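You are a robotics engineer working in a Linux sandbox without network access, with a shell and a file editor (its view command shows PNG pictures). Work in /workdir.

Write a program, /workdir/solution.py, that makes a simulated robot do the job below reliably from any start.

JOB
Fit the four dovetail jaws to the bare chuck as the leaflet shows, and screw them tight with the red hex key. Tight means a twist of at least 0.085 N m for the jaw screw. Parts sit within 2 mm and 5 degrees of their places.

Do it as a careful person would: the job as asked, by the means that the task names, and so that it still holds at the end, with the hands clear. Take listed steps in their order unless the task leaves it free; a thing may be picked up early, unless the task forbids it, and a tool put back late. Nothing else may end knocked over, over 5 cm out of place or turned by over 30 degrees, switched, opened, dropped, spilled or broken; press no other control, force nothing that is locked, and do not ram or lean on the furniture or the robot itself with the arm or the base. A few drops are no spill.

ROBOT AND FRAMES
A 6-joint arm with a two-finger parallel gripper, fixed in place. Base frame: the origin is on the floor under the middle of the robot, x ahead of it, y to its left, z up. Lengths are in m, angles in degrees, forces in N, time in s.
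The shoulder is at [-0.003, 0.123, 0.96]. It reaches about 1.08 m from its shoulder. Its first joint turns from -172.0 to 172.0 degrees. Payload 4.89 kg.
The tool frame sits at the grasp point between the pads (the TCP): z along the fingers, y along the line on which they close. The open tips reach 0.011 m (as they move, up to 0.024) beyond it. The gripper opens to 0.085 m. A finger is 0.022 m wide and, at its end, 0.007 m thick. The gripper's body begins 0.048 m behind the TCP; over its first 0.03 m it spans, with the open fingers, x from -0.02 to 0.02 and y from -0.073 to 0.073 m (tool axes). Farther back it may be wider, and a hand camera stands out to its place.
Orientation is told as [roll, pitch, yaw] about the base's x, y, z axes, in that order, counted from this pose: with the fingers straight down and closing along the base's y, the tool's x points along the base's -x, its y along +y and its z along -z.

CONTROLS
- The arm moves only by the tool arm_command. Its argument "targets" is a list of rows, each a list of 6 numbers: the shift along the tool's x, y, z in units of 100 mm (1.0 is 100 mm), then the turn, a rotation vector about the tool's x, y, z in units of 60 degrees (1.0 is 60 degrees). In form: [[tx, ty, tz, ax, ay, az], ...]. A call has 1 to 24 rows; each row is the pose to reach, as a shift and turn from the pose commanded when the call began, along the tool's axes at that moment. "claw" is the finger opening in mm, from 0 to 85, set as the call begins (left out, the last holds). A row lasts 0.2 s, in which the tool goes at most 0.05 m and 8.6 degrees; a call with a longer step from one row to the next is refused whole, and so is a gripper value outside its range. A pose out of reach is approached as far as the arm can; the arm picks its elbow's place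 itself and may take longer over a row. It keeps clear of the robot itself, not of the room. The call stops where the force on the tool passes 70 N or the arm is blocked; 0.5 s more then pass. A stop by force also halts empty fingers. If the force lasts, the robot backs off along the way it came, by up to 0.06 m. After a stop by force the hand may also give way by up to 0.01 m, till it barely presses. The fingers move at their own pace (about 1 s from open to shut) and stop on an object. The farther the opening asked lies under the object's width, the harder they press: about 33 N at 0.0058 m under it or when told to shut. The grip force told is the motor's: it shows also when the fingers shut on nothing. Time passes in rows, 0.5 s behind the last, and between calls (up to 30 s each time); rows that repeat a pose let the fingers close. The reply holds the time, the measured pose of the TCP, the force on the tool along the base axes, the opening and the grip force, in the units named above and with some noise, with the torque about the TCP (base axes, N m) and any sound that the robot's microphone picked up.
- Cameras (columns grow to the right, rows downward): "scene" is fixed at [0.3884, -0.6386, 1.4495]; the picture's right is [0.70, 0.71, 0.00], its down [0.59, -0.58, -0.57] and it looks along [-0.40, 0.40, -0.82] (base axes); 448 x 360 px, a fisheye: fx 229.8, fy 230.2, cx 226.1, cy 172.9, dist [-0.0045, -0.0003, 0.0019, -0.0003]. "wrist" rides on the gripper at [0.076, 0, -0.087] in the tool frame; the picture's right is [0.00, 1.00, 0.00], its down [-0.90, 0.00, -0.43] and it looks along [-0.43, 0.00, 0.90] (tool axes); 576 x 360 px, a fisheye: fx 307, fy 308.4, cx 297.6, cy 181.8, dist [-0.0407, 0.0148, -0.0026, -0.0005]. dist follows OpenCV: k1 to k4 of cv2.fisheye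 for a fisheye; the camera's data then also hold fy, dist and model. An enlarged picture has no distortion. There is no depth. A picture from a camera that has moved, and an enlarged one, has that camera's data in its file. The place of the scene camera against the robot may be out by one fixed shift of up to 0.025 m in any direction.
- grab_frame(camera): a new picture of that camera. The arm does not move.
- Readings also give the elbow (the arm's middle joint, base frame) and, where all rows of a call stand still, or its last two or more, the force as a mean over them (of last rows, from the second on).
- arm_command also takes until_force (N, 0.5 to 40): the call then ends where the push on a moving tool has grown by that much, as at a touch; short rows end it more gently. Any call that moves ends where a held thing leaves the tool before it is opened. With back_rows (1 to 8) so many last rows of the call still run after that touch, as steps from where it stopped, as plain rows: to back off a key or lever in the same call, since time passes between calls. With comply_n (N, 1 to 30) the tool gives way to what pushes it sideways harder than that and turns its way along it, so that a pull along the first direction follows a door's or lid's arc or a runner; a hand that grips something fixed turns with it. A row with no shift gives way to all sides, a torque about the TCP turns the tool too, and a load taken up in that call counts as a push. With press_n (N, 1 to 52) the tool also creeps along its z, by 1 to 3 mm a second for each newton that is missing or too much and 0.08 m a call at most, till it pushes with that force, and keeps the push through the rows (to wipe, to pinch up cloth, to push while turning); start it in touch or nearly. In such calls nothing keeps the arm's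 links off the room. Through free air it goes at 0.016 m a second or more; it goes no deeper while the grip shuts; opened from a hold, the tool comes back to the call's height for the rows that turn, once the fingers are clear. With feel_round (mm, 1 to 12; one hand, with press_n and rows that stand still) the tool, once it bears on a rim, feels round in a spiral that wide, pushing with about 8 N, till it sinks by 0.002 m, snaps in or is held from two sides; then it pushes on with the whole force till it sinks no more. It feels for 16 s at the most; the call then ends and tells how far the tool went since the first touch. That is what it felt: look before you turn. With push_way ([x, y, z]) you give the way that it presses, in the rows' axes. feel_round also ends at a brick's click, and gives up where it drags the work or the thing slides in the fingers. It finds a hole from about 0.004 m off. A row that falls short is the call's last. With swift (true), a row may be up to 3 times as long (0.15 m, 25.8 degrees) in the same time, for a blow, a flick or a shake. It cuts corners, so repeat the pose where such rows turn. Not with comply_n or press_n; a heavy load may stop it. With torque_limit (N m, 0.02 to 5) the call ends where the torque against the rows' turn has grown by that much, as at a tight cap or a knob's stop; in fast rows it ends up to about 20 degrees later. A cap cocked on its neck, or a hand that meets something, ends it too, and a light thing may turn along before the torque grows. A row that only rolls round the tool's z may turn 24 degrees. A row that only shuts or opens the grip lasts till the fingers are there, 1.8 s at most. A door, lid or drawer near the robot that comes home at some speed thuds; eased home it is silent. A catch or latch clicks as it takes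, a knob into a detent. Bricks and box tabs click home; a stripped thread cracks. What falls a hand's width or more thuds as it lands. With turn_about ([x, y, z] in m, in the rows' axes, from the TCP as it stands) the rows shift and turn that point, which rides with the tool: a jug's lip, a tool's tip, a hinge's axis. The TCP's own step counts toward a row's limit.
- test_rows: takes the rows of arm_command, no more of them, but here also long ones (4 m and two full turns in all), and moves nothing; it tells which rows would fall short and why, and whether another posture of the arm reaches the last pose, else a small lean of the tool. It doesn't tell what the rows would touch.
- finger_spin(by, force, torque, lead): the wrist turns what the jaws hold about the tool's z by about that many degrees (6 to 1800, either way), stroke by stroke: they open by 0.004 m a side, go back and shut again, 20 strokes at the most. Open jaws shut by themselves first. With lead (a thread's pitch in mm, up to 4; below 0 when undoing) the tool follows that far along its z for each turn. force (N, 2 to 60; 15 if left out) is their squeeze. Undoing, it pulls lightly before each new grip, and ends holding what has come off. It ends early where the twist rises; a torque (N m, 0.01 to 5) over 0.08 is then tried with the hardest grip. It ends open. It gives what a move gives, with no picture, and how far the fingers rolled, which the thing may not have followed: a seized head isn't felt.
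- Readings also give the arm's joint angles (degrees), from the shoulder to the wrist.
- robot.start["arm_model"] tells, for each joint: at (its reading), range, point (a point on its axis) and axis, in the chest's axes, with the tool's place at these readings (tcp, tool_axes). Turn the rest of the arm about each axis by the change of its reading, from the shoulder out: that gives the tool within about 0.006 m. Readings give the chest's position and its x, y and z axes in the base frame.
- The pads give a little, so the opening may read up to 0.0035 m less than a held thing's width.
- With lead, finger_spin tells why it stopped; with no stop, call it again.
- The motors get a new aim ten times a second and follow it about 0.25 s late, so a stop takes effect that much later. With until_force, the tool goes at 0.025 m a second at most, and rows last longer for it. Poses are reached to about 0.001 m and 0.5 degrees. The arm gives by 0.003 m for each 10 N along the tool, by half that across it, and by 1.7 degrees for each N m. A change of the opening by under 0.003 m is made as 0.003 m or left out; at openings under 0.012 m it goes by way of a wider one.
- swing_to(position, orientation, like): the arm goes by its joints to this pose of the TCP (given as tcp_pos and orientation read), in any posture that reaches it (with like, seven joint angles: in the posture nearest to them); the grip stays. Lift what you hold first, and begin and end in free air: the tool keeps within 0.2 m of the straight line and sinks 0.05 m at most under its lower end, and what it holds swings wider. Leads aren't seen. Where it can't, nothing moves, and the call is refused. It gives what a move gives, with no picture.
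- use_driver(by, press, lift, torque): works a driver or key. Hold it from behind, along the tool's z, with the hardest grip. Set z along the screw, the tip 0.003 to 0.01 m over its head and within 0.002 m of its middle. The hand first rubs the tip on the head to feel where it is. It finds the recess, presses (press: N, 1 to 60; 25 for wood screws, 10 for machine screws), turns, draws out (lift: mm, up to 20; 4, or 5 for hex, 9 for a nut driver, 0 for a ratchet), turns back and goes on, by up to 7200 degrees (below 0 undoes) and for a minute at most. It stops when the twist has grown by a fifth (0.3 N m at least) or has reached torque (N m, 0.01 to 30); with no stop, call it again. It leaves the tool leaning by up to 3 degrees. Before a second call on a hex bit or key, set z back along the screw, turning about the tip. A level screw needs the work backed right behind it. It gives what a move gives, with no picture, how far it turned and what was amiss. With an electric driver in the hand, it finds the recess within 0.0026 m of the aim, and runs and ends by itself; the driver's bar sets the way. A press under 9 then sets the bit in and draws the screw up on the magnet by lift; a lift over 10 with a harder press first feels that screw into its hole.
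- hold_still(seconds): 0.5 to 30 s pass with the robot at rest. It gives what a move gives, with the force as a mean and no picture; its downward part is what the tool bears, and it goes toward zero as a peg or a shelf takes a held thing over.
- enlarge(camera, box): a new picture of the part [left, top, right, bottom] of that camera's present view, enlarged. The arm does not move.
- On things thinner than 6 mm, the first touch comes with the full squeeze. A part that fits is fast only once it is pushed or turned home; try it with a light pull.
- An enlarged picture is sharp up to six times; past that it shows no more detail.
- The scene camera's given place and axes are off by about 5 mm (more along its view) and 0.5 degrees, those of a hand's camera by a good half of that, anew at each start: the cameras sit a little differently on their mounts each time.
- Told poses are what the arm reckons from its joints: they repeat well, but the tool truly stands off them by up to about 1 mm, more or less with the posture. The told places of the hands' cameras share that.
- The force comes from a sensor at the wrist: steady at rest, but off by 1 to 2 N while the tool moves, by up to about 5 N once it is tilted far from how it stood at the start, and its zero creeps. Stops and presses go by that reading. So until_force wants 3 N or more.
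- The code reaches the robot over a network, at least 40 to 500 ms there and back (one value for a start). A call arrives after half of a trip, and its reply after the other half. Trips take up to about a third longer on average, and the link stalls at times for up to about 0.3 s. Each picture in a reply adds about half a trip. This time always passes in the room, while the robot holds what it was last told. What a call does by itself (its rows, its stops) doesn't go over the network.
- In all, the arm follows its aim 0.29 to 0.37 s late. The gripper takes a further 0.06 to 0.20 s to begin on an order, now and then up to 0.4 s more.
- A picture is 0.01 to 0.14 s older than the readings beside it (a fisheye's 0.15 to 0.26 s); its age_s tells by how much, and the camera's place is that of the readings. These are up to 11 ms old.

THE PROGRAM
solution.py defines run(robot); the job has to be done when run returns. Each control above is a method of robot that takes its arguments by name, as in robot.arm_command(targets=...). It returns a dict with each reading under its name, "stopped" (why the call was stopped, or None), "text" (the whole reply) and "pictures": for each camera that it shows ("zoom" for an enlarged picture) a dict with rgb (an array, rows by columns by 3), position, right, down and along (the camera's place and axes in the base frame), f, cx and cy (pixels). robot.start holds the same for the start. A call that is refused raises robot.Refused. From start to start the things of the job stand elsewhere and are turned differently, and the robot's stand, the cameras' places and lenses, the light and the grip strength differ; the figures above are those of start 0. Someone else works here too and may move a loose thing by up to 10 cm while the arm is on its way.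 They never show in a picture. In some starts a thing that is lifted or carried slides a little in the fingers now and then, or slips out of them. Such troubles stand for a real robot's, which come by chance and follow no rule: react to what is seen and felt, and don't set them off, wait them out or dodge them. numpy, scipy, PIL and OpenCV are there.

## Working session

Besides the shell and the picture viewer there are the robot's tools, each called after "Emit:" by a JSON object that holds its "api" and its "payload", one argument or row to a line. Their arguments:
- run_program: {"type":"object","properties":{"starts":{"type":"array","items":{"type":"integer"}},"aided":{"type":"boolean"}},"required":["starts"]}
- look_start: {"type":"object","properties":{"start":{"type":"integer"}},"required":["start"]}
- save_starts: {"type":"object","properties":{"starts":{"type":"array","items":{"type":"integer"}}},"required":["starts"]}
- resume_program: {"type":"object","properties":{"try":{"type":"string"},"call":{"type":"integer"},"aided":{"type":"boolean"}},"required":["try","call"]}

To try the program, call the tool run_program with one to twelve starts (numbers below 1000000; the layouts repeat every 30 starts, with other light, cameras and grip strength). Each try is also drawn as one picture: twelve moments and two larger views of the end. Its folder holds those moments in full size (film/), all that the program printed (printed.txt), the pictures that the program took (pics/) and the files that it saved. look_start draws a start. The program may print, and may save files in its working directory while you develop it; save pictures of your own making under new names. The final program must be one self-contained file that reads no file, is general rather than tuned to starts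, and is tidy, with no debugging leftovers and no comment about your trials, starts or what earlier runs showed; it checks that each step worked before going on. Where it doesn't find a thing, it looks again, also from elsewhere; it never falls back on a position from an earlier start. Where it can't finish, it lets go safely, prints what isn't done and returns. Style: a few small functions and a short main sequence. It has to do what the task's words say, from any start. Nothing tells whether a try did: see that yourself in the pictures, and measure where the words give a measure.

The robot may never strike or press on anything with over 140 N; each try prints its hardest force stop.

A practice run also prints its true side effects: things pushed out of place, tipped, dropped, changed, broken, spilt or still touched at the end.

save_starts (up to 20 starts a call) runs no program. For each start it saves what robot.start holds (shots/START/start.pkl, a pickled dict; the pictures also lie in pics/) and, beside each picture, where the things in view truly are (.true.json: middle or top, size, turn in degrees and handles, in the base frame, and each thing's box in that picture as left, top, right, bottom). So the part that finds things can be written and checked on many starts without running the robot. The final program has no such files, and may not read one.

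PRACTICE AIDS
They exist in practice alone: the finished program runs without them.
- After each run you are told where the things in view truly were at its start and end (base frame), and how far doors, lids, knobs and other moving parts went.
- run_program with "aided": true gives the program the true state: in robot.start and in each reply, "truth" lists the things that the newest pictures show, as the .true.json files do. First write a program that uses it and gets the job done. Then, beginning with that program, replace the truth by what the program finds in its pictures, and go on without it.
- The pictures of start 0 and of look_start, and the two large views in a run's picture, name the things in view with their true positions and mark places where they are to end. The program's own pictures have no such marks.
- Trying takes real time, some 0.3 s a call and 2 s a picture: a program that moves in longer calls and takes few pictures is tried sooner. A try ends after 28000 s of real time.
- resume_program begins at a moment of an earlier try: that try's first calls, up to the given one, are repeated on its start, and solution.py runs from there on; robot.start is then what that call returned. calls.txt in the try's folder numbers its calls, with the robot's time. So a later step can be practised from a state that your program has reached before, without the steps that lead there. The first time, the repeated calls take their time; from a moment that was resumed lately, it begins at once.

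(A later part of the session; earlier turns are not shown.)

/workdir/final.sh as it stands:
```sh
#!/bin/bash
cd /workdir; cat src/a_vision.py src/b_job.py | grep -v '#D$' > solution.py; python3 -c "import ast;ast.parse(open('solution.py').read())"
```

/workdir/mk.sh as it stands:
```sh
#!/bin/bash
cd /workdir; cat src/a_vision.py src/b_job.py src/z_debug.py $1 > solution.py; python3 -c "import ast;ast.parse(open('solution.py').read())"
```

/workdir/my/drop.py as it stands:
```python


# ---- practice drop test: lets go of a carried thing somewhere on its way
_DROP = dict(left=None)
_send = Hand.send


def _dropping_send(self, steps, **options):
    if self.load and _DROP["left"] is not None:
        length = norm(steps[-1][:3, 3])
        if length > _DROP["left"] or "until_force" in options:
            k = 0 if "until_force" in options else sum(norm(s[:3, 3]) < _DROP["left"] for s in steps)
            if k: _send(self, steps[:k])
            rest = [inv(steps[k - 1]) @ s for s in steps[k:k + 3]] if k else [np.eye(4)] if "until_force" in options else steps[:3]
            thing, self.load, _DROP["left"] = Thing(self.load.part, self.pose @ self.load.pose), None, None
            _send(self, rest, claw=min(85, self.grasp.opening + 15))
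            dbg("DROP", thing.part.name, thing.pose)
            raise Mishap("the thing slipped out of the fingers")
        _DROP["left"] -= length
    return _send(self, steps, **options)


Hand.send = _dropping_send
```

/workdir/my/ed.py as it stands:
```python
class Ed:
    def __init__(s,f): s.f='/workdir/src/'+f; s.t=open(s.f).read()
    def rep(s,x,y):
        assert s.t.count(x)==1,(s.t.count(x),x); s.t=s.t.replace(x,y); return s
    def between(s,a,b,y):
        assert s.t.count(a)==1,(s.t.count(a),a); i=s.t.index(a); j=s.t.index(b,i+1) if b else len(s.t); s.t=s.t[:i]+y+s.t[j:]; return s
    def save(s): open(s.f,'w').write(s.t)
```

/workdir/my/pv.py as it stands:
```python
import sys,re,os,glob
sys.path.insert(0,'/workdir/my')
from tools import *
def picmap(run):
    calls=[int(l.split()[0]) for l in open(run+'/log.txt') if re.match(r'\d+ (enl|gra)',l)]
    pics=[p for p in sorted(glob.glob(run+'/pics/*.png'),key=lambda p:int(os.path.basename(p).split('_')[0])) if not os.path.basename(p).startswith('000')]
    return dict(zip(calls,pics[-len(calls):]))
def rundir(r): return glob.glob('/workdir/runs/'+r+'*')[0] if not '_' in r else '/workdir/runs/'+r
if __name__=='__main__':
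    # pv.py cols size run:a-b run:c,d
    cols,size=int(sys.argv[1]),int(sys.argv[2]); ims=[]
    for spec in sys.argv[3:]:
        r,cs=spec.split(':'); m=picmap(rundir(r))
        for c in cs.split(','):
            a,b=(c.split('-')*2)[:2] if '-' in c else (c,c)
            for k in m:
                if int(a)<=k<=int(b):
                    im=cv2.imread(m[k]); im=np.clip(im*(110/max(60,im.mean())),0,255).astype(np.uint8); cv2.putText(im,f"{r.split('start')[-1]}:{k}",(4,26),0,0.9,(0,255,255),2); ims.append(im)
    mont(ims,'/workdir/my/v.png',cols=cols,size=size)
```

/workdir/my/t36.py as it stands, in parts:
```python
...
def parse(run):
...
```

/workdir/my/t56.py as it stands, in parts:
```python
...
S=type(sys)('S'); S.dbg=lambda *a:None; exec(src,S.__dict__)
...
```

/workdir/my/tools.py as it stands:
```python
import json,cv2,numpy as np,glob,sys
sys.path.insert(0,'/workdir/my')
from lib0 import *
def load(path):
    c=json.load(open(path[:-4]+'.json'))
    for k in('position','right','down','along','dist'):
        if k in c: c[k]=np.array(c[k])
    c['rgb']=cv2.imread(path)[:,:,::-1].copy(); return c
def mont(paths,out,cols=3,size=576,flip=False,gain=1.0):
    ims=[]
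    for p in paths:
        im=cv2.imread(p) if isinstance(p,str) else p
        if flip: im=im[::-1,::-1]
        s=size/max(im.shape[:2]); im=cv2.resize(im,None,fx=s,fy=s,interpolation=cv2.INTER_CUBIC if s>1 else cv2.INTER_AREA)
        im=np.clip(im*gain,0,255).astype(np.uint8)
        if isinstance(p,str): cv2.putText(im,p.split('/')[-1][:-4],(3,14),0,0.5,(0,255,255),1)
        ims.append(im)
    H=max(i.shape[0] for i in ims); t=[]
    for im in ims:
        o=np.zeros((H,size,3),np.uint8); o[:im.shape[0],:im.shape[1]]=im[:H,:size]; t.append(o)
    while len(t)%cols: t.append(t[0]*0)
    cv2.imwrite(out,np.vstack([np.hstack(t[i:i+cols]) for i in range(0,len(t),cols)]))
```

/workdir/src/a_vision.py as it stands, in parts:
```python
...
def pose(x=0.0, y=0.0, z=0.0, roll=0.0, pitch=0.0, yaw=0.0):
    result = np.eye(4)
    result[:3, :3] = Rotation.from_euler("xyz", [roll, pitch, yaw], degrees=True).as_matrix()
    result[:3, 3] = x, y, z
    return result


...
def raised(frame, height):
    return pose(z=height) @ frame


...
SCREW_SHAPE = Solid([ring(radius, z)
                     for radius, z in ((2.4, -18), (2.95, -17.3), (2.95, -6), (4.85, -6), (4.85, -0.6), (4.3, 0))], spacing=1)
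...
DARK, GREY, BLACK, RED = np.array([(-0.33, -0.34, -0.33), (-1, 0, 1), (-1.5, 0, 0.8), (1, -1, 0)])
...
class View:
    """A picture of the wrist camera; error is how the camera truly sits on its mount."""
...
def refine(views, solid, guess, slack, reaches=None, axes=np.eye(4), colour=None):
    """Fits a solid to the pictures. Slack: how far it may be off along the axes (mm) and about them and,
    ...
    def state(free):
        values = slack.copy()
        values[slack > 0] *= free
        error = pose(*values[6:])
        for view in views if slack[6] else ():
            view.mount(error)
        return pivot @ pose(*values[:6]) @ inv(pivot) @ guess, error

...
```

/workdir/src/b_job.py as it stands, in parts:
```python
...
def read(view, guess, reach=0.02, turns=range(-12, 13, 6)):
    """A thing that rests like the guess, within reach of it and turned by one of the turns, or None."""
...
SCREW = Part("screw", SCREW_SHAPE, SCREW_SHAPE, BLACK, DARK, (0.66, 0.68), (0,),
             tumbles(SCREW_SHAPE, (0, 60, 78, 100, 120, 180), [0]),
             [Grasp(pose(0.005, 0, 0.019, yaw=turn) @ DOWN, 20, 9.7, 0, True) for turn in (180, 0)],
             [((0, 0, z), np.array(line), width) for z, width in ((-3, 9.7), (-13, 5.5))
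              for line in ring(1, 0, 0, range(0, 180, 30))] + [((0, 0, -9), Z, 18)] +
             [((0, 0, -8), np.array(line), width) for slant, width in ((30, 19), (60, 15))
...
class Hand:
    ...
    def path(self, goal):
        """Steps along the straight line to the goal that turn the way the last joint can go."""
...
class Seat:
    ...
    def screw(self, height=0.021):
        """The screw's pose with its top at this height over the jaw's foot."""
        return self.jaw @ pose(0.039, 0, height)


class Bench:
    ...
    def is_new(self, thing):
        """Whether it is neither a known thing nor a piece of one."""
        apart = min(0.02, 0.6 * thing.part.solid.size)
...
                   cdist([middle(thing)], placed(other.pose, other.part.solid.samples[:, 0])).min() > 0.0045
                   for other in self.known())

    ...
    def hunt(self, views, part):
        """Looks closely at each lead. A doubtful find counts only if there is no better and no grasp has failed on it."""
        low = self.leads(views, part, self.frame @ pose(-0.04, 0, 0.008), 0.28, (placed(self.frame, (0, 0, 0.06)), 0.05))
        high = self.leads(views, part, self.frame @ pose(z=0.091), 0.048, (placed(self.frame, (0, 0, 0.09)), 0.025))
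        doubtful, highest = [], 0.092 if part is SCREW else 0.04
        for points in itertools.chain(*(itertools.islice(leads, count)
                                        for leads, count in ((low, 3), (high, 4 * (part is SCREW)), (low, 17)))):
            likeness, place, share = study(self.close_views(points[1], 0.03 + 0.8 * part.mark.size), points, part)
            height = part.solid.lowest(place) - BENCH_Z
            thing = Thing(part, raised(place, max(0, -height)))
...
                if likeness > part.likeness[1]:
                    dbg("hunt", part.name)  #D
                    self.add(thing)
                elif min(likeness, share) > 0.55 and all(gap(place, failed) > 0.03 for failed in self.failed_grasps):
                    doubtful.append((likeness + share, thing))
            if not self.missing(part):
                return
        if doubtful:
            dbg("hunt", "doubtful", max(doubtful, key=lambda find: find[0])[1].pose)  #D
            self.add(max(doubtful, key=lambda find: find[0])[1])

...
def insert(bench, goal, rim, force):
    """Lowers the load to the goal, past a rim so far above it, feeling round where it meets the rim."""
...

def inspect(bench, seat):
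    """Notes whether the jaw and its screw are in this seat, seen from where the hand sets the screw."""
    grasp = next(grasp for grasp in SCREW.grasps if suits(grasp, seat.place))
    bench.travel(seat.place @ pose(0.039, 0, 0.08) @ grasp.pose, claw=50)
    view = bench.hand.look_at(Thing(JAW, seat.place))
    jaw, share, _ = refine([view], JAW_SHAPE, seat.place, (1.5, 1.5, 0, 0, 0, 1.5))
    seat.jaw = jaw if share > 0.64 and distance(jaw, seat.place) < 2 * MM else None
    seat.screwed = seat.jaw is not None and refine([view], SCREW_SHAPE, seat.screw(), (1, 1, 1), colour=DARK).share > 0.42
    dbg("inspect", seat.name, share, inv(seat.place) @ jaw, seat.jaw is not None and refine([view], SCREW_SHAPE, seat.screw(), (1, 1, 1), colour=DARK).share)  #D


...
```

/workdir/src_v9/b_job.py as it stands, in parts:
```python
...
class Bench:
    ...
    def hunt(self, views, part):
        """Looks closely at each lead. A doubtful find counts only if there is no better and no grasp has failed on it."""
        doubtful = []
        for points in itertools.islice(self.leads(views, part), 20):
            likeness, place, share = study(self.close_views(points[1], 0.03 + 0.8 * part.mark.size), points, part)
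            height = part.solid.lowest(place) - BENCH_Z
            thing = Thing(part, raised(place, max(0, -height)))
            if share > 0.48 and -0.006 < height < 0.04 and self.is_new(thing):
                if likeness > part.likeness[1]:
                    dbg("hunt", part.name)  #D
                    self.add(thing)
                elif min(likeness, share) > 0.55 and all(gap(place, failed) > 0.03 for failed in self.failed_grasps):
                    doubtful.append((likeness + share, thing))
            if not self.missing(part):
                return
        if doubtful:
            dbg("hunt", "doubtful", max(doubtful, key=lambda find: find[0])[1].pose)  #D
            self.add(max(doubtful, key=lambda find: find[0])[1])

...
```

```bash
cd /workdir; cat > my/t59.py <<'E'
import sys; sys.path.insert(0,'/workdir/my')
from t56 import *
from pv import picmap, load
def cases(run):
    L=open(run+'/log.txt').read().split('\n'); pm=picmap(run); st=list(pickle.load(open(run+'/state.pkl','rb')).values())[0]
    chuck=S.raised(st['frame'],S.SLIDE_Z-S.BENCH_Z); tool=None
    for l in L:
        m=re.match(r'\d+ arm.* p(\[[^]]*\]) o(\[[^]]*\]).* w([\d.]+) g',l)
        if m: tool=S.pose(*eval(m[1]),*eval(m[2]))@S.DOWN; w=float(m[3])*1000
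        if re.match(r'\d+ enl',l): truth=[(np.array(eval(a)),int(t)) for a,t in re.findall(r'screw (\[[^]]*\]) y\S+ t(\d+)',l)]
        m=re.match(r'## (\d+) t\d+ inspect (\w+) ([\d.]+) <([^>]*)> ([\d.]+)',l)
        if m:
            place=chuck@S.pose(z=-0.003,yaw=dict(right=-90,left=90,far=0,near=180)[m[2]]); v=np.array(m[4].split(),float)
            jaw=place@S.pose(*v[:3]/1000,*v[3:]); home=jaw@S.pose(0.039,0,0.021)
            near=[t for a,t in truth if np.linalg.norm(a[:2]-home[:2,3])<0.02 and a[2]>0.81]
            kind='empty' if not near else 'set' if min(near)<8 else 'tilted' if min(near)<30 else 'lying'
            yield kind,run,int(m[1]),pm[int(m[1])],tool,w,st['error'],home,float(m[5])
def job(c):
    kind,run,n,pic,tool,w,err,home,old=c; view=S.View(load(pic),tool,w,err)
    base=S.refine([view],S.SCREW_SHAPE,home,(1,1,1),colour=S.DARK).share
    lean=max(S.refine([view],S.SCREW_SHAPE,home@S.pose(z=-0.012)@S.pose(pitch=15,yaw=y)@S.pose(z=0.012),(1,1,1),colour=S.DARK).share for y in range(0,360,60))
    return kind,run[5:],n,old,round(base,2),round(lean,2)
if __name__=='__main__':
    C=[c for r in sorted(glob.glob('runs/03[458]*')) if glob.glob(r+'/state.pkl') for c in cases(r)]
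    with Pool() as p: R=p.map(job,C)
    for k in('empty','set'):
        a=np.array([r[3:] for r in R if r[0]==k]); print(k,len(a),np.percentile(a,[0,5,50,95,99,100],axis=0).T)
    for r in R:
        if r[0] in('tilted','lying') or r[0]=='empty' and max(r[4:])>0.36: print(r)
E
timeout 550 python3 my/t59.py
```

```text
empty 274 [[0.115   0.145   0.177   0.25    0.29124 0.661  ]
 [0.11    0.15    0.18    0.25    0.2927  0.69   ]
 [0.14    0.16    0.19    0.26    0.29    0.61   ]]
set 58 [[0.468  0.5272 0.694  0.7398 0.7672 0.79  ]
 [0.47   0.5225 0.69   0.74   0.75   0.75  ]
 [0.46   0.5355 0.61   0.7515 0.7929 0.81  ]]
('empty', '034_start51', 438, 0.613, np.float64(0.63), np.float64(0.61))
('empty', '034_start51', 838, 0.661, np.float64(0.69), np.float64(0.6))
('tilted', '035_start88', 193, 0.279, np.float64(0.26), np.float64(0.42))
('tilted', '035_start88', 394, 0.279, np.float64(0.26), np.float64(0.42))
('tilted', '035_start88', 594, 0.344, np.float64(0.33), np.float64(0.42))
('lying', '038_start86', 185, 0.355, np.float64(0.35), np.float64(0.44))
('tilted', '038_start86', 392, 0.387, np.float64(0.4), np.float64(0.58))
('tilted', '038_start86', 569, 0.371, np.float64(0.34), np.float64(0.62))
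('tilted', '038_start86', 776, 0.387, np.float64(0.39), np.float64(0.58))
('lying', '038_start93', 508, 0.186, np.float64(0.19), np.float64(0.36))
```

```bash
cd /workdir; python3 - <<'E'
t=open('my/t59.py').read()
t=t.replace("S.pose(z=-0.012)@S.pose(pitch=15,yaw=y)@S.pose(z=0.012),(1,1,1),colour=S.DARK).share for y in range(0,360,60))","S.pose(z=-0.012)@S.pose(pitch=18,yaw=y)@S.pose(z=0.012),(1,1,1,3,3),colour=S.DARK).share for y in range(0,360,30))")
open('my/t59.py','w').write(t)
E
timeout 550 python3 my/t59.py; python3 my/pv.py 5 256 035_start88:193 038_start86:185,392,569 038_start93:508
```

```text
empty 274 [[0.115   0.145   0.177   0.25    0.29124 0.661  ]
 [0.11    0.15    0.18    0.25    0.2927  0.69   ]
 [0.17    0.18    0.24    0.27    0.32    0.6    ]]
set 58 [[0.468  0.5272 0.694  0.7398 0.7672 0.79  ]
 [0.47   0.5225 0.69   0.74   0.75   0.75  ]
 [0.42   0.5525 0.6    0.69   0.7029 0.72  ]]
('empty', '034_start51', 438, 0.613, np.float64(0.63), np.float64(0.52))
('empty', '034_start51', 838, 0.661, np.float64(0.69), np.float64(0.6))
('tilted', '035_start88', 193, 0.279, np.float64(0.26), np.float64(0.66))
('tilted', '035_start88', 394, 0.279, np.float64(0.26), np.float64(0.65))
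('tilted', '035_start88', 594, 0.344, np.float64(0.33), np.float64(0.65))
('lying', '038_start86', 185, 0.355, np.float64(0.35), np.float64(0.44))
('tilted', '038_start86', 392, 0.387, np.float64(0.4), np.float64(0.73))
('tilted', '038_start86', 569, 0.371, np.float64(0.34), np.float64(0.73))
('tilted', '038_start86', 776, 0.387, np.float64(0.39), np.float64(0.73))
('lying', '038_start93', 508, 0.186, np.float64(0.19), np.float64(0.39))
```

View /workdir/my/v.png

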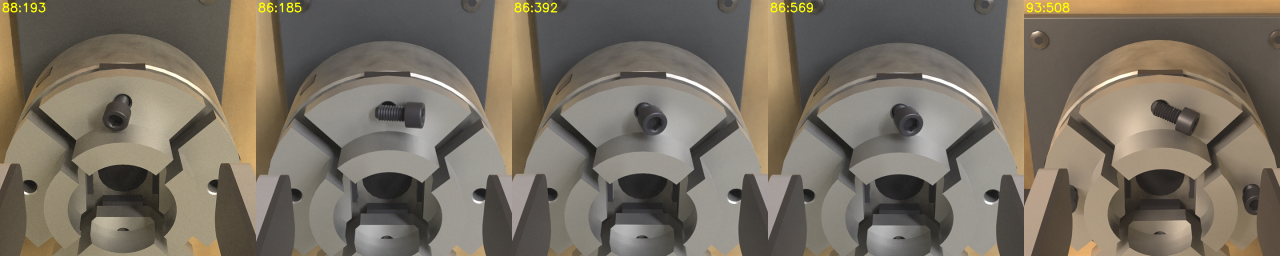

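```bash
cd /workdir; python3 - <<'E'
import sys; sys.path.insert(0,'my')
from ed import Ed
e=Ed('b_job.py')
e.rep('''def inspect(bench, seat):''','''def holds_screw(view, seat):
    """Whether a screw stands or leans in the jaw's hole; the key sets a leaning one straight."""
    leaning = [seat.screw(0.009) @ pose(pitch=18, yaw=yaw) @ pose(z=0.012) for yaw in range(0, 360, 30)]
    return (refine([view], SCREW_SHAPE, seat.screw(), (1, 1, 1), colour=DARK).share > 0.42 or
            any(refine([view], SCREW_SHAPE, guess, (1, 1, 1, 3, 3), colour=DARK).share > 0.54 for guess in leaning))


def inspect(bench, seat):''')
e.rep("seat.jaw is not None and refine([view], SCREW_SHAPE, seat.screw(), (1, 1, 1), colour=DARK).share > 0.42","seat.jaw is not None and holds_screw(view, seat)")
e.save()
E
python3 my/mkresume.py 038_start93 504 "_CAP[0]=420;;step(bench, bench.seats[3], screw_is_set, set_screw);;step(bench, None, rack_is_back, slide_rack_back)"; ./mk.sh my/resume.py
```

```text
(no output)
```

Emit:
{"api": "resume_program", "payload": {
  "try": "038_start93",
  "call": 504,
  "aided": true
}}

```text
start 93: the program ran to its end; ended at 970 s after 83 calls; force stops 0; side effects: none; picture: runs/042_start93/film.png
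truly, at the start (base frame, m): dovetail jaw middle [0.685, -0.046, 0.753], turned 101.0 degrees; dovetail jaw middle [0.658, 0.232, 0.753], turned -116.0 degrees; dovetail jaw middle [0.992, 0.078, 0.753], turned 14.0 degrees; dovetail jaw middle [0.815, 0.234, 0.753], turned -141.0 degrees
truly, at the end (base frame, m): dovetail jaw middle [0.83, 0.107, 0.829], turned 90.0 degrees; dovetail jaw middle [0.83, 0.042, 0.829], turned -90.0 degrees; dovetail jaw middle [0.797, 0.075, 0.829], turned 180.0 degrees; dovetail jaw middle [0.863, 0.075, 0.829], turned 1.0 degrees; jaw screw middle [0.792, 0.076, 0.827], turned -153.0 degrees; jaw screw middle [0.869, 0.075, 0.827], turned -167.0 degrees; jaw screw middle [0.83, 0.114, 0.827], turned 5.0 degrees; jaw screw middle [0.83, 0.036, 0.827], turned 103.0 degrees; screw rack middle [0.893, -0.055, 0.758], turned -78.0 degrees; red hex key middle [0.991, -0.035, 0.797], turned -78.0 degrees; cherry egg cup middle [0.755, -0.2, 0.76], turned -90.0 degrees; miniature volcano bowl middle [0.67, -0.2, 0.751], turned -70.0 degrees; chuck jaws leaflet middle [1.13, 0.084, 0.873], turned -90.0 degrees; address label middle [0.9, -0.25, 0.815], turned -90.0 degrees; label feeder middle [0.926, -0.25, 0.777], turned -90.0 degrees; walnut napkin ring middle [0.755, -0.285, 0.756], turned -90.0 degrees
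truly, parts that move: postal carton left bottom flap turns from 90 (shut) to 0 (open) degrees: 0 at the start, 0 to 0 on the way, 0 at the end; postal carton left wall turns from 90 (shut) to 0 (open) degrees: 2 at the start, 2 to 2 on the way, 2 at the end; postal carton front bottom flap turns from 90 (shut) to 0 (open) degrees: 0 at the start, 0 to 0 on the way, 0 at the end; postal carton left top flap turns from 90 (shut) to 0 (open) degrees: 0 at the start, 0 to 0 on the way, 0 at the end; postal carton front top flap turns from 90 (shut) to 0 (open) degrees: 0 at the start, 0 to 0 on the way, 0 at the end
Trying again: the fingers did not close on the screw.
```

```bash
cd /workdir; grep '^##' $(ls -d runs/*_start93 | tail -1)/log.txt | grep -v "read " | awk '!/study/ || $6>0.6' | cut -c1-170 | head -30; python3 my/mkresume.py 038_start91 235 "_CAP[0]=800;;import sys;;ORIG=Bench.bushes;;step(bench, bench.seats[1], screw_is_set, set_screw) and step(bench, bench.seats[2], screw_is_set, set_screw) and step(bench, bench.seats[3], screw_is_set, set_screw);;step(bench, None, rack_is_back, slide_rack_back)"; sed -i 's/_CAP\[0\]=800/_CAP[0]=1300/' my/resume.py; ./mk.sh my/resume.py
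```

```text
## 6 t803 inspect near 0.934 <-0.1 -0.4 0.0 0.0 0.0 0.4> 0.367
## 70 t936 study screw 0.782 (0.793 0.080 0.829) 0.790 <795.2 87.7 833.1 -7.7 62.6 65.4> 62.875 0.823
## 70 t936 hunt screw
## 70 t936 plan screw -17.874 <795.2 87.7 833.1 -7.7 62.6 65.4> <787.3 81.7 850.8 180.0 0.0 164.0> 30 89.971
## 80 t968 MISHAP the fingers did not close on the screw
## 83 t970 inspect near 0.898 <0.4 -0.2 0.0 0.0 0.0 -0.4> 0.267
## 83 t970 STEP OK set_screw None
## 83 t970 STEP OK slide_rack_back None
```

Emit:
{"api": "resume_program", "payload": {
  "try": "038_start91",
  "call": 235,
  "aided": true
}}

```text
start 91: the program ran to its end; ended at 2614 s after 959 calls; force stops 0; side effects: none; picture: runs/043_start91/film.png
truly, at the start (base frame, m): dovetail jaw middle [0.715, 0.231, 0.753], turned 86.0 degrees; dovetail jaw middle [0.511, 0.319, 0.753], turned -45.0 degrees; dovetail jaw middle [0.538, 0.214, 0.753], turned -28.0 degrees; dovetail jaw middle [0.814, 0.185, 0.753], turned 30.0 degrees
truly, at the end (base frame, m): dovetail jaw middle [0.68, 0.108, 0.829], turned 90.0 degrees; dovetail jaw middle [0.647, 0.075, 0.829], turned -180.0 degrees; dovetail jaw middle [0.68, 0.042, 0.829], turned -89.0 degrees; dovetail jaw middle [0.713, 0.075, 0.829], turned 0.0 degrees; jaw screw middle [0.68, 0.114, 0.827], turned -87.0 degrees; jaw screw middle [0.641, 0.075, 0.827], turned -148.0 degrees; jaw screw middle [0.68, 0.036, 0.827], turned 88.0 degrees; screw rack middle [0.697, -0.057, 0.758], turned -84.0 degrees; cherry egg cup middle [0.605, -0.2, 0.76], turned -90.0 degrees; red hex key middle [0.796, -0.046, 0.797], turned -83.0 degrees; miniature volcano bowl middle [0.52, -0.2, 0.751], turned -70.0 degrees; address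 label middle [0.75, -0.25, 0.815], turned -90.0 degrees; walnut napkin ring middle [0.605, -0.285, 0.756], turned -90.0 degrees; label feeder middle [0.776, -0.25, 0.777], turned -90.0 degrees; purpleheart ring box middle [0.52, -0.285, 0.76], turned -90.0 degrees; chuck jaws leaflet middle [0.984, -0.011, 0.873], turned -85.0 degrees
truly, parts that move: postal carton left bottom flap turns from 90 (shut) to 0 (open) degrees: 0 at the start, 0 to 0 on the way, 0 at the end; postal carton left wall turns from 90 (shut) to 0 (open) degrees: 2 at the start, 2 to 2 on the way, 2 at the end; postal carton left top flap turns from 90 (shut) to 0 (open) degrees: 0 at the start, 0 to 0 on the way, 0 at the end; postal carton front top flap turns from 90 (shut) to 0 (open) degrees: 0 at the start, 0 to 0 on the way, 0 at the end; postal carton front bottom flap turns from 90 (shut) to 0 (open) degrees: 0 at the start, 0 to 0 on the way, 0 at the end
```

```bash
cd /workdir; grep '^##' $(ls -d runs/*_start91 | tail -1)/log.txt | grep -vE "read |measure|touch|felt" | awk '!/study/ || $6>0.62' | cut -c1-170 | head -40
```

```text
## 5 t362 inspect left 0.918 <0.5 -0.3 0.0 0.0 0.0 -0.0> 0.133
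## 40 t423 study screw 0.631 (0.672 -0.023 0.750) 0.399 <680.0 -22.2 743.9 135.9 71.5 146.1> 103.181 0.739
## 65 t504 study screw 0.627 (0.652 0.047 0.826) 0.374 <648.1 41.1 824.4 -174.8 81.3 55.5> 98.643 0.820
## 71 t523 study screw 0.680 (0.653 0.102 0.823) 0.413 <647.6 107.9 823.1 164.9 79.3 -62.7> 100.309 0.818
## 111 t650 study screw 0.692 (0.796 -0.047 0.778) 0.548 <796.8 -47.4 771.7 179.8 2.4 -176.7> 177.616 0.771
## 190 t893 plan screw 1.847 <650.8 -62.6 783.0 0.0 0.0 -173.7> <655.7 -62.1 802.0 -180.0 0.0 -173.7> 20 0.000
## 218 t944 inspect left 0.881 <0.5 -0.8 0.0 0.0 0.0 0.0> 0.525
## 218 t944 STEP OK set_screw None
## 220 t948 inspect far 0.687 <0.3 0.1 0.0 0.0 0.0 -0.2> 0.237
## 220 t948 plan screw 1.854 <604.9 -67.7 783.0 0.0 0.0 -173.7> <609.9 -67.2 802.0 -180.0 0.0 -173.7> 20 0.000
## 247 t982 inspect far 0.665 <0.2 0.3 0.0 0.0 0.0 -0.2> 0.661
## 247 t982 STEP OK set_screw None
## 249 t984 inspect near 0.885 <0.7 -0.7 0.0 0.0 0.0 0.0> 0.180
## 292 t1046 study screw 0.640 (0.672 -0.023 0.749) 0.435 <678.6 -22.0 744.9 -11.7 78.9 8.4> 79.144 0.739
## 486 t1606 study screw 0.650 (0.669 -0.024 0.749) 0.533 <678.6 -22.2 745.3 -10.2 71.6 7.0> 71.873 0.737
## 509 t1685 study screw 0.625 (0.652 0.047 0.826) 0.360 <647.5 40.7 825.6 160.2 88.5 29.7> 91.419 0.821
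## 528 t1745 study screw 0.627 (0.654 0.100 0.830) 0.505 <646.5 107.1 824.9 -146.5 84.9 -8.6> 94.238 0.820
## 644 t2103 plan screw inf
## 695 t2186 study screw 0.869 (0.670 -0.025 0.743) 0.800 <678.2 -22.4 745.5 -27.6 73.4 -11.5> 75.344 0.738
## 695 t2186 hunt screw
## 695 t2186 plan screw 31.924 <678.2 -22.4 747.2 -27.6 73.4 -11.5> <672.6 -33.5 765.2 180.0 0.0 -72.9> 30 89.985
## 706 t2212 homes () 90.286
## 706 t2212 park screw -1.758 <470.7 -5.2 744.8 -90.0 82.0 89.9> 90.286
## 758 t2288 study screw 0.850 (0.480 -0.005 0.743) 0.804 <471.4 -5.8 745.8 -12.4 73.9 167.7> 74.260 0.738
## 758 t2288 hunt screw
## 758 t2288 plan screw 26.622 <471.4 -5.8 747.5 -12.4 73.9 167.7> <476.5 -5.8 767.0 180.0 20.0 179.6> 21.700 54.231
## 770 t2315 homes (inf inf inf inf) 56.258
## 770 t2315 park screw -1.989 <511.1 154.7 744.8 -90.0 89.8 89.9> 56.258
## 823 t2392 study screw 0.846 (0.523 0.155 0.742) 0.771 <513.8 155.0 745.0 3.7 73.7 -176.1> 73.697 0.737
## 823 t2392 hunt screw
## 823 t2392 plan screw 21.933 <513.8 155.0 747.7 3.7 73.7 -176.1> <515.4 155.0 767.2 -180.0 30.0 -179.7> 21.700 43.694
## 835 t2422 homes (inf inf inf inf) 46.906
## 835 t2422 park screw -1.974 <751.3 234.2 744.8 -90.0 89.8 89.9> 46.906
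## 889 t2504 study screw 0.845 (0.763 0.234 0.741) 0.650 <753.8 233.5 745.0 -47.3 69.0 131.4> 75.965 0.738
## 889 t2504 hunt screw
## 889 t2504 plan screw 22.561 <753.8 233.5 747.0 -47.3 69.0 131.4> <748.5 232.9 765.0 180.0 50.0 -175.9> 21.700 25.536
## 901 t2533 homes (4.497 4.503 4.534 4.541) 25.898
## 925 t2564 plan screw 1.861 <651.3 -103.1 783.0 0.0 0.0 -173.7> <646.3 -103.6 802.0 -180.0 0.0 -173.7> 20 0.000
## 952 t2600 inspect near 0.840 <0.5 -0.8 0.0 0.0 0.0 0.1> 0.694
## 952 t2600 STEP OK set_screw None
```

```bash
cd /workdir; python3 - <<'E'
import sys; sys.path.insert(0,'my')
from ed import Ed
e=Ed('b_job.py')
e.rep("doubtful, highest = [], 0.092 if part is SCREW else 0.04","doubtful = []")
e.rep("            if share > 0.48 and -0.005 < height < highest and self.is_new(thing):",
"""            on_chuck = part is SCREW and share > 0.65 and 0.075 < height < 0.092
            if (on_chuck or share > 0.48 and -0.005 < height < 0.04) and self.is_new(thing):""")
e.save()
import re,glob,numpy as np
R=[]
for f in sorted(glob.glob('runs/0[2-4]*/log.txt')):
    tr=None
    for l in open(f):
        if re.match(r'\d+ enl',l): tr=[np.array(eval(a)) for a in re.findall(r'jaw (\[[^]]*\]) y',l)]
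        m=re.match(r'## (\d+) t\d+ inspect (\w+) ([\d.]+) <([^>]*)> (\S+)',l)
        if m: R.append((m[2],float(m[3]),m[5]!='False',f[5:17],m[1],m[4]))
for s in ('right','left','far','near'):
    a=np.array([r[1] for r in R if r[0]==s and r[2]]); b=np.array([r[1] for r in R if r[0]==s and not r[2]])
    print(s,len(a),np.round(np.percentile(a,[0,1,5,20,50]),3),'| rejected',len(b),np.round(np.percentile(b,[50,90,99,100]),3))
print([r[1:5] for r in sorted(R,key=lambda r:r[1]) if r[2]][:12])
print([r[:2]+r[3:] for r in sorted(R,key=lambda r:-r[1]) if not r[2]][:10])
E
```

```text
right 207 [0.734 0.746 0.796 0.836 0.869] | rejected 102 [0.307 0.62  0.717 0.734]
left 201 [0.828 0.844 0.865 0.893 0.922] | rejected 80 [0.357 0.435 0.556 0.598]
far 197 [0.665 0.673 0.7   0.722 0.743] | rejected 80 [0.268 0.425 0.549 0.56 ]
near 178 [0.807 0.815 0.832 0.871 0.898] | rejected 82 [0.367 0.508 0.591 0.594]
[(0.665, True, '043_start91/', '247'), (0.669, True, '038_start91/', '430'), (0.673, True, '038_start91/', '448'), (0.673, True, '038_start91/', '721'), (0.683, True, '025_start79/', '121'), (0.687, True, '038_start91/', '126'), (0.687, True, '038_start94/', '130'), (0.687, True, '043_start91/', '220'), (0.697, True, '034_start54/', '304'), (0.697, True, '034_start54/', '511'), (0.701, True, '026_start64/', '259'), (0.701, True, '034_start54/', '127')]
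[('right', 0.734, '021_start31/', '169', '-0.5 -2.2 0.0 0.0 0.0 4.6'), ('right', 0.717, '021_start31/', '594', '-0.4 -2.3 0.0 0.0 0.0 4.6'), ('right', 0.709, '021_start31/', '467', '-0.4 -1.9 0.0 0.0 0.0 4.5'), ('right', 0.689, '021_start31/', '812', '-0.4 -2.4 0.0 0.0 0.0 4.6'), ('right', 0.676, '021_start31/', '933', '-0.4 -2.2 0.0 0.0 0.0 4.6'), ('right', 0.66, '021_start31/', '222', '-0.7 -2.3 0.0 0.0 0.0 4.5'), ('right', 0.66, '021_start31/', '323', '-0.5 -2.0 0.0 0.0 0.0 4.4'), ('right', 0.66, '021_start31/', '1053', '-0.5 -2.4 0.0 0.0 0.0 4.5'), ('right', 0.652, '021_start31/', '1173', '-0.3 -2.3 0.0 0.0 0.0 4.5'), ('right', 0.643, '021_start31/', '1263', '-0.5 -2.4 0.0 0.0 0.0 4.3')]
```

```bash
cd /workdir; python3 - <<'E'
import re,glob,numpy as np
R=[]
for f in sorted(glob.glob('runs/0[2-4]*/log.txt')):
    tr=[];n=0
    for l in open(f):
        if re.match(r'\d+ enl',l): tr=[np.array(eval(a)) for a in re.findall(r'jaw (\[[^]]*\]) y',l)]
        m=re.match(r'## (\d+) t\d+ inspect (\w+) ([\d.]+) <([^>]*)> (\S+)',l)
        if m and m[5]=='False' and 0.47<float(m[3])<0.64 and '021_start31' not in f: R.append((float(m[3]),m[2],f[5:16],m[1],m[4],sum(a[2]>0.8 for a in tr) if tr else '?'))
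for r in sorted(R,reverse=True)[:26]: print(r)
E
python3 my/pv.py 4 320 043_start91:247,220 038_start91:126,112-124
```

```text
(0.598, 'left', '026_start70', '68', '2.6 -0.3 0.0 0.0 0.0 0.4', np.int64(1))
(0.594, 'near', '026_start70', '130', '3.1 -0.1 0.0 0.0 0.0 0.4', np.int64(3))
(0.59, 'near', '025_start78', '125', '2.6 0.0 0.0 0.0 0.0 1.2', np.int64(3))
(0.57, 'near', '027_start70', '127', '3.0 -0.1 0.0 0.0 0.0 -0.4', np.int64(3))
(0.566, 'near', '029_start24', '126', '3.0 -0.2 0.0 0.0 0.0 0.6', np.int64(3))
(0.561, 'near', '026_start78', '121', '1.6 0.6 0.0 0.0 0.0 1.7', np.int64(3))
(0.56, 'far', '026_start70', '99', '-0.6 0.4 0.0 0.0 0.0 -0.1', np.int64(2))
(0.546, 'far', '027_start70', '96', '-2.0 -0.1 0.0 0.0 0.0 -0.2', np.int64(2))
(0.545, 'left', '027_start70', '63', '2.8 0.2 0.0 0.0 0.0 0.1', np.int64(1))
(0.535, 'far', '025_start78', '93', '-1.5 -1.5 0.0 0.0 0.0 0.3', np.int64(2))
(0.532, 'far', '026_start78', '90', '-2.9 -0.2 0.0 0.0 0.0 0.7', np.int64(2))
(0.525, 'left', '025_start78', '60', '2.9 -0.2 0.0 0.0 0.0 0.8', np.int64(1))
(0.516, 'right', '026_start78', '20', '2.8 -0.1 0.0 0.0 0.0 0.1', np.int64(0))
(0.514, 'far', '029_start24', '94', '-1.4 -0.8 0.0 0.0 0.0 2.8', np.int64(2))
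(0.512, 'near', '027_start97', '149', '2.9 0.3 0.0 0.0 0.0 0.3', np.int64(3))
(0.512, 'near', '027_start70', '167', '3.1 -0.1 0.0 0.0 0.0 0.4', np.int64(3))
(0.512, 'near', '026_start66', '156', '1.2 0.4 0.0 0.0 0.0 1.2', np.int64(3))
(0.511, 'far', '026_start66', '124', '-1.8 -0.0 0.0 0.0 0.0 -0.8', np.int64(2))
(0.508, 'near', '027_start77', '170', '3.0 -0.1 0.0 0.0 0.0 0.7', np.int64(3))
(0.508, 'near', '021_start32', '507', '2.8 0.3 0.0 0.0 0.0 0.8', np.int64(3))
(0.504, 'near', '021_start32', '443', '2.7 0.0 0.0 0.0 0.0 1.2', np.int64(3))
(0.5, 'near', '026_start69', '153', '2.8 0.2 0.0 0.0 0.0 0.5', np.int64(3))
(0.5, 'near', '025_start67', '146', '3.0 -0.5 0.0 0.0 0.0 1.3', np.int64(3))
(0.5, 'near', '021_start32', '643', '2.9 0.1 0.0 0.0 0.0 1.0', np.int64(3))
(0.5, 'near', '021_start32', '544', '2.4 -1.2 0.0 0.0 0.0 2.3', np.int64(3))
(0.5, 'near', '021_start32', '489', '2.9 0.3 0.0 0.0 0.0 0.9', np.int64(3))
```

View /workdir/my/v.png

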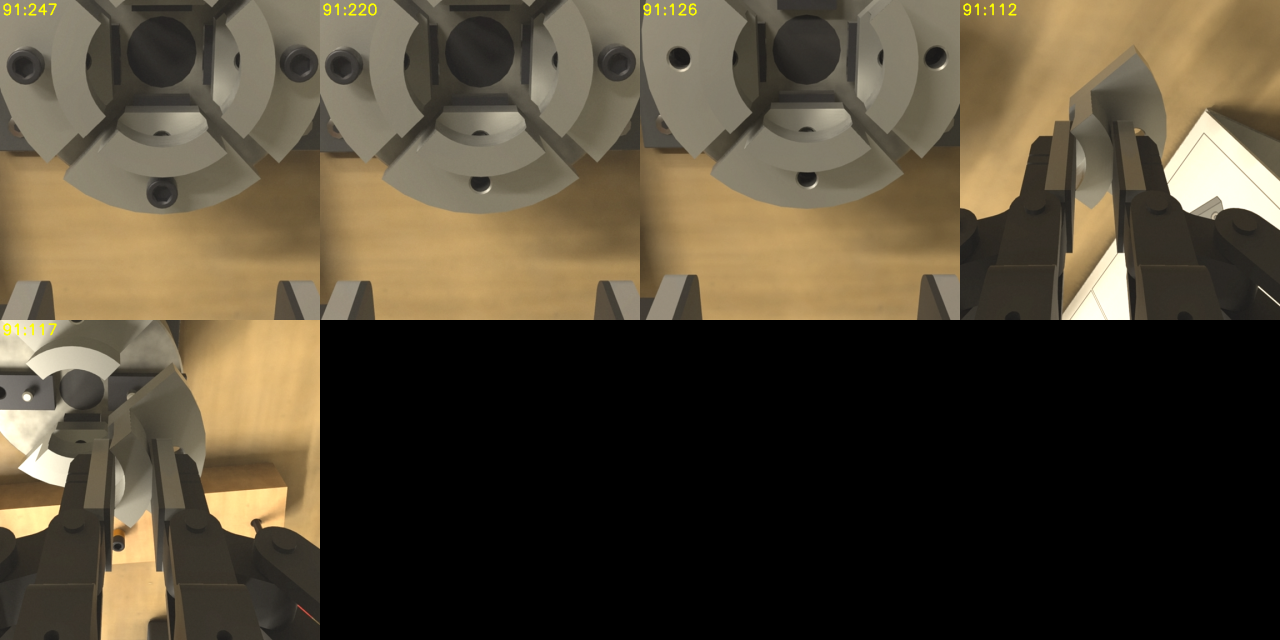

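```bash
cd /workdir; sed -i 's/seat.jaw = jaw if share > 0.64/seat.jaw = jaw if share > 0.62/' src/b_job.py; ./final.sh; awk 'length>130{print FILENAME": "FNR": "length}' solution.py; grep -nE "dbg|truth|open\(|save_state" solution.py; python3 -m pyflakes solution.py 2>&1 | head; wc -l solution.py; sed -n '/^class Bench/,/def close_views/p' solution.py
```

```text
python3.13: No module named pyflakes
1189 solution.py
class Bench:
    """What stands round the chuck. Its frame lies on the bench under the chuck; the rack's lies at the
    mouth of the key's hole, with y along the rack."""

    def __init__(self, hand, chuck):
        self.hand, self.frame = hand, raised(chuck, BENCH_Z - SLIDE_Z)
        self.seats = [Seat(name, chuck @ pose(z=-0.003, yaw=yaw))
                      for name, yaw in (("right", -90), ("left", 90), ("far", 0), ("near", 180))]
        self.things, self.failed_grasps, self.vacated, self.rack, self.pulled = [], [], [], None, np.zeros(3)
        self.left, self.leaflet = 0.2, (0, 0.2)
        self.measure_limits(self.overview())

    def overview(self, x=0.0, y=0.03):
        self.travel(self.frame @ pose(x, y, 0.36) @ DOWN)
        if self.hand.width < 80:
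            self.hand.grip(85)
        return self.hand.look()

    def measure_limits(self, view):
        """Finds the bench's edge by the wall, and the foot of the leaflet."""
        grid = square(0.34, 0.004)
        x, y = grid[:, 0, 0], grid[0, :, 1]
        colours = view.colours(placed(self.frame, grid))
        across = np.median(colours[abs(x) < 0.16], 0)
        self.left = y[(norm(across - gaussian_filter1d(across, 4, axis=0), axis=1) * (y > 0.12)).argmax()] - 0.004
        wood = abs(colours @ GREY - np.median(across @ GREY)) < 0.25
        feet = x[np.cumsum(wood[:, abs(y) < 0.1] - 0.2, 0).argmax(0)]
        self.leaflet = theilslopes(feet, y[abs(y) < 0.1])[:2]

    def bushes(self):
        return [self.rack @ pose(0, 0.0535 + 0.046 * index, 0.013, yaw=90) for index in (3, 2, 1, 0)]

    def guesses(self, view, part):
        """Where an overview suggests that things of this part stand."""
        if part is SCREW:
            return self.bushes() if self.rack is not None else []
        if part is KEY:
            matches = spot(view, raised(self.frame, KEY_Z - BENCH_Z), 0.33, HANDLE, RED, turned(pose(), range(0, 180, 6)), 2)
        else:
            matches = spot(view, self.frame @ pose(-0.04, 0.04), 0.3, part.mark, GREY,
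                           turned(pose(-0.0325), range(0, 360, 15)), 10)
        return [guess for score, guess in matches if score > 0.5 and self.on_bench(placed(guess, part.mark.middle))
                and norm(placed(inv(self.frame) @ guess, part.mark.middle)[:2]) > 0.05]

    def on_bench(self, point):
        x, y, _ = placed(inv(self.frame), point)
        return x < np.polyval(self.leaflet, y) + 0.03 and -0.26 < y < self.left

    def known(self):
        """The loose things that have been found, and the screws that are set."""
        return self.things + [Thing(SCREW, seat.screw()) for seat in self.seats if seat.screwed]

    def is_new(self, thing):
        """Whether it is neither a known thing nor a piece of one."""
        apart = min(0.02, 0.6 * thing.part.solid.size)
        return all(norm((middle(thing) - middle(other))[:2]) > apart if other.part is thing.part else
                   cdist([middle(thing)], placed(other.pose, other.part.solid.samples[:, 0])).min() > 0.0045
                   for other in self.known())

    def found(self, part):
        return [thing for thing in self.things if thing.part is part]

    def missing(self, part):
        loose = 1 if part is KEY else sum(seat.jaw is None if part is JAW else not seat.screwed for seat in self.seats)
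        return loose > len(self.found(part))

    def search(self, view, part):
        """Adds the things of this part that an overview shows."""
        for guess in (Thing(part, place) for place in self.guesses(view, part)):
            if self.missing(part) and self.is_new(guess):
                thing = read(self.hand.look_at(guess), guess, 0.015, range(0, 360, 6) if part is JAW else range(-12, 13, 6))
                if thing and self.is_new(thing) and any(abs(placed(inv(self.frame), middle(thing))[:2]) > PLATE):
                    self.add(thing)

    def leads(self, views, part, plane, half, blind):
        """Where the overviews show, on a plane, something like a fallen thing of this part that no known thing explains,
        best first. Blind is a ball to leave out. Each lead is a few points on the line of sight."""
        places = part.tumbles[::len(part.tumbles) // 40]
        matches = [(score, placed(guess, part.mark.middle), view.pose[:3, 3]) for view in views
                   for score, guess in spot(view, plane, half, part.mark, part.colour, places, 25) if score > 0.4]
        explained = [blind]
        for _, point, eye in sorted(matches, key=lambda match: -match[0]):
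            balls = explained + [(placed(thing.pose, thing.part.mark.middle), thing.part.mark.size / 2) for thing in self.known()]
            if self.on_bench(point) and all(norm(np.cross(unit(point - eye), centre - eye)) > radius for centre, radius in balls):
                explained.append((point, 0.008 + part.mark.size / 3))
                yield np.linspace(point, point + 0.03 * (eye - point) / (eye - point)[2], 3)

    def hunt(self, views, part):
        """Looks closely at each lead. A doubtful find counts only if there is no better and no grasp has failed on it."""
        low = self.leads(views, part, self.frame @ pose(-0.04, 0, 0.008), 0.28, (placed(self.frame, (0, 0, 0.06)), 0.05))
        high = self.leads(views, part, self.frame @ pose(z=0.091), 0.048, (placed(self.frame, (0, 0, 0.09)), 0.025))
        doubtful = []
        for points in itertools.chain(*(itertools.islice(leads, count)
                                        for leads, count in ((low, 3), (high, 4 * (part is SCREW)), (low, 17)))):
            likeness, place, share = study(self.close_views(points[1], 0.03 + 0.8 * part.mark.size), points, part)
            height = part.solid.lowest(place) - BENCH_Z
            thing = Thing(part, raised(place, max(0, -height)))
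            on_chuck = part is SCREW and share > 0.65 and 0.075 < height < 0.092
            if (on_chuck or share > 0.48 and -0.005 < height < 0.04) and self.is_new(thing):
                if likeness > part.likeness[1]:
                    self.add(thing)
                elif min(likeness, share) > 0.55 and all(gap(place, failed) > 0.03 for failed in self.failed_grasps):
                    doubtful.append((likeness + share, thing))
            if not self.missing(part):
                return
        if doubtful:
            self.add(max(doubtful, key=lambda find: find[0])[1])

    def close_views(self, point, half):
```

```bash
cd /workdir; ./final.sh; cp -r src src_v10; cp solution.py src_v10/solution_final.py; python3 - <<'E'
import ast,re
t=open('solution.py').read(); tree=ast.parse(t)
names=[n.name for n in ast.walk(tree) if isinstance(n,(ast.FunctionDef,ast.ClassDef))]+[x.id for n in tree.body if isinstance(n,ast.Assign) for g in n.targets for x in ast.walk(g) if isinstance(x,ast.Name)]+[a.asname or a.name for n in tree.body if isinstance(n,(ast.Import,ast.ImportFrom)) for a in n.names]
print('used once:',[n for n in names if len(re.findall(r'\b'+n+r'\b',t))<2])
import runpy; print('run' in runpy.run_path('solution.py'))
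E
md5sum solution.py
```

```text
used once: ['run']
True
963d90c2bf4fc50daef92a40e4f62d57  solution.py
```

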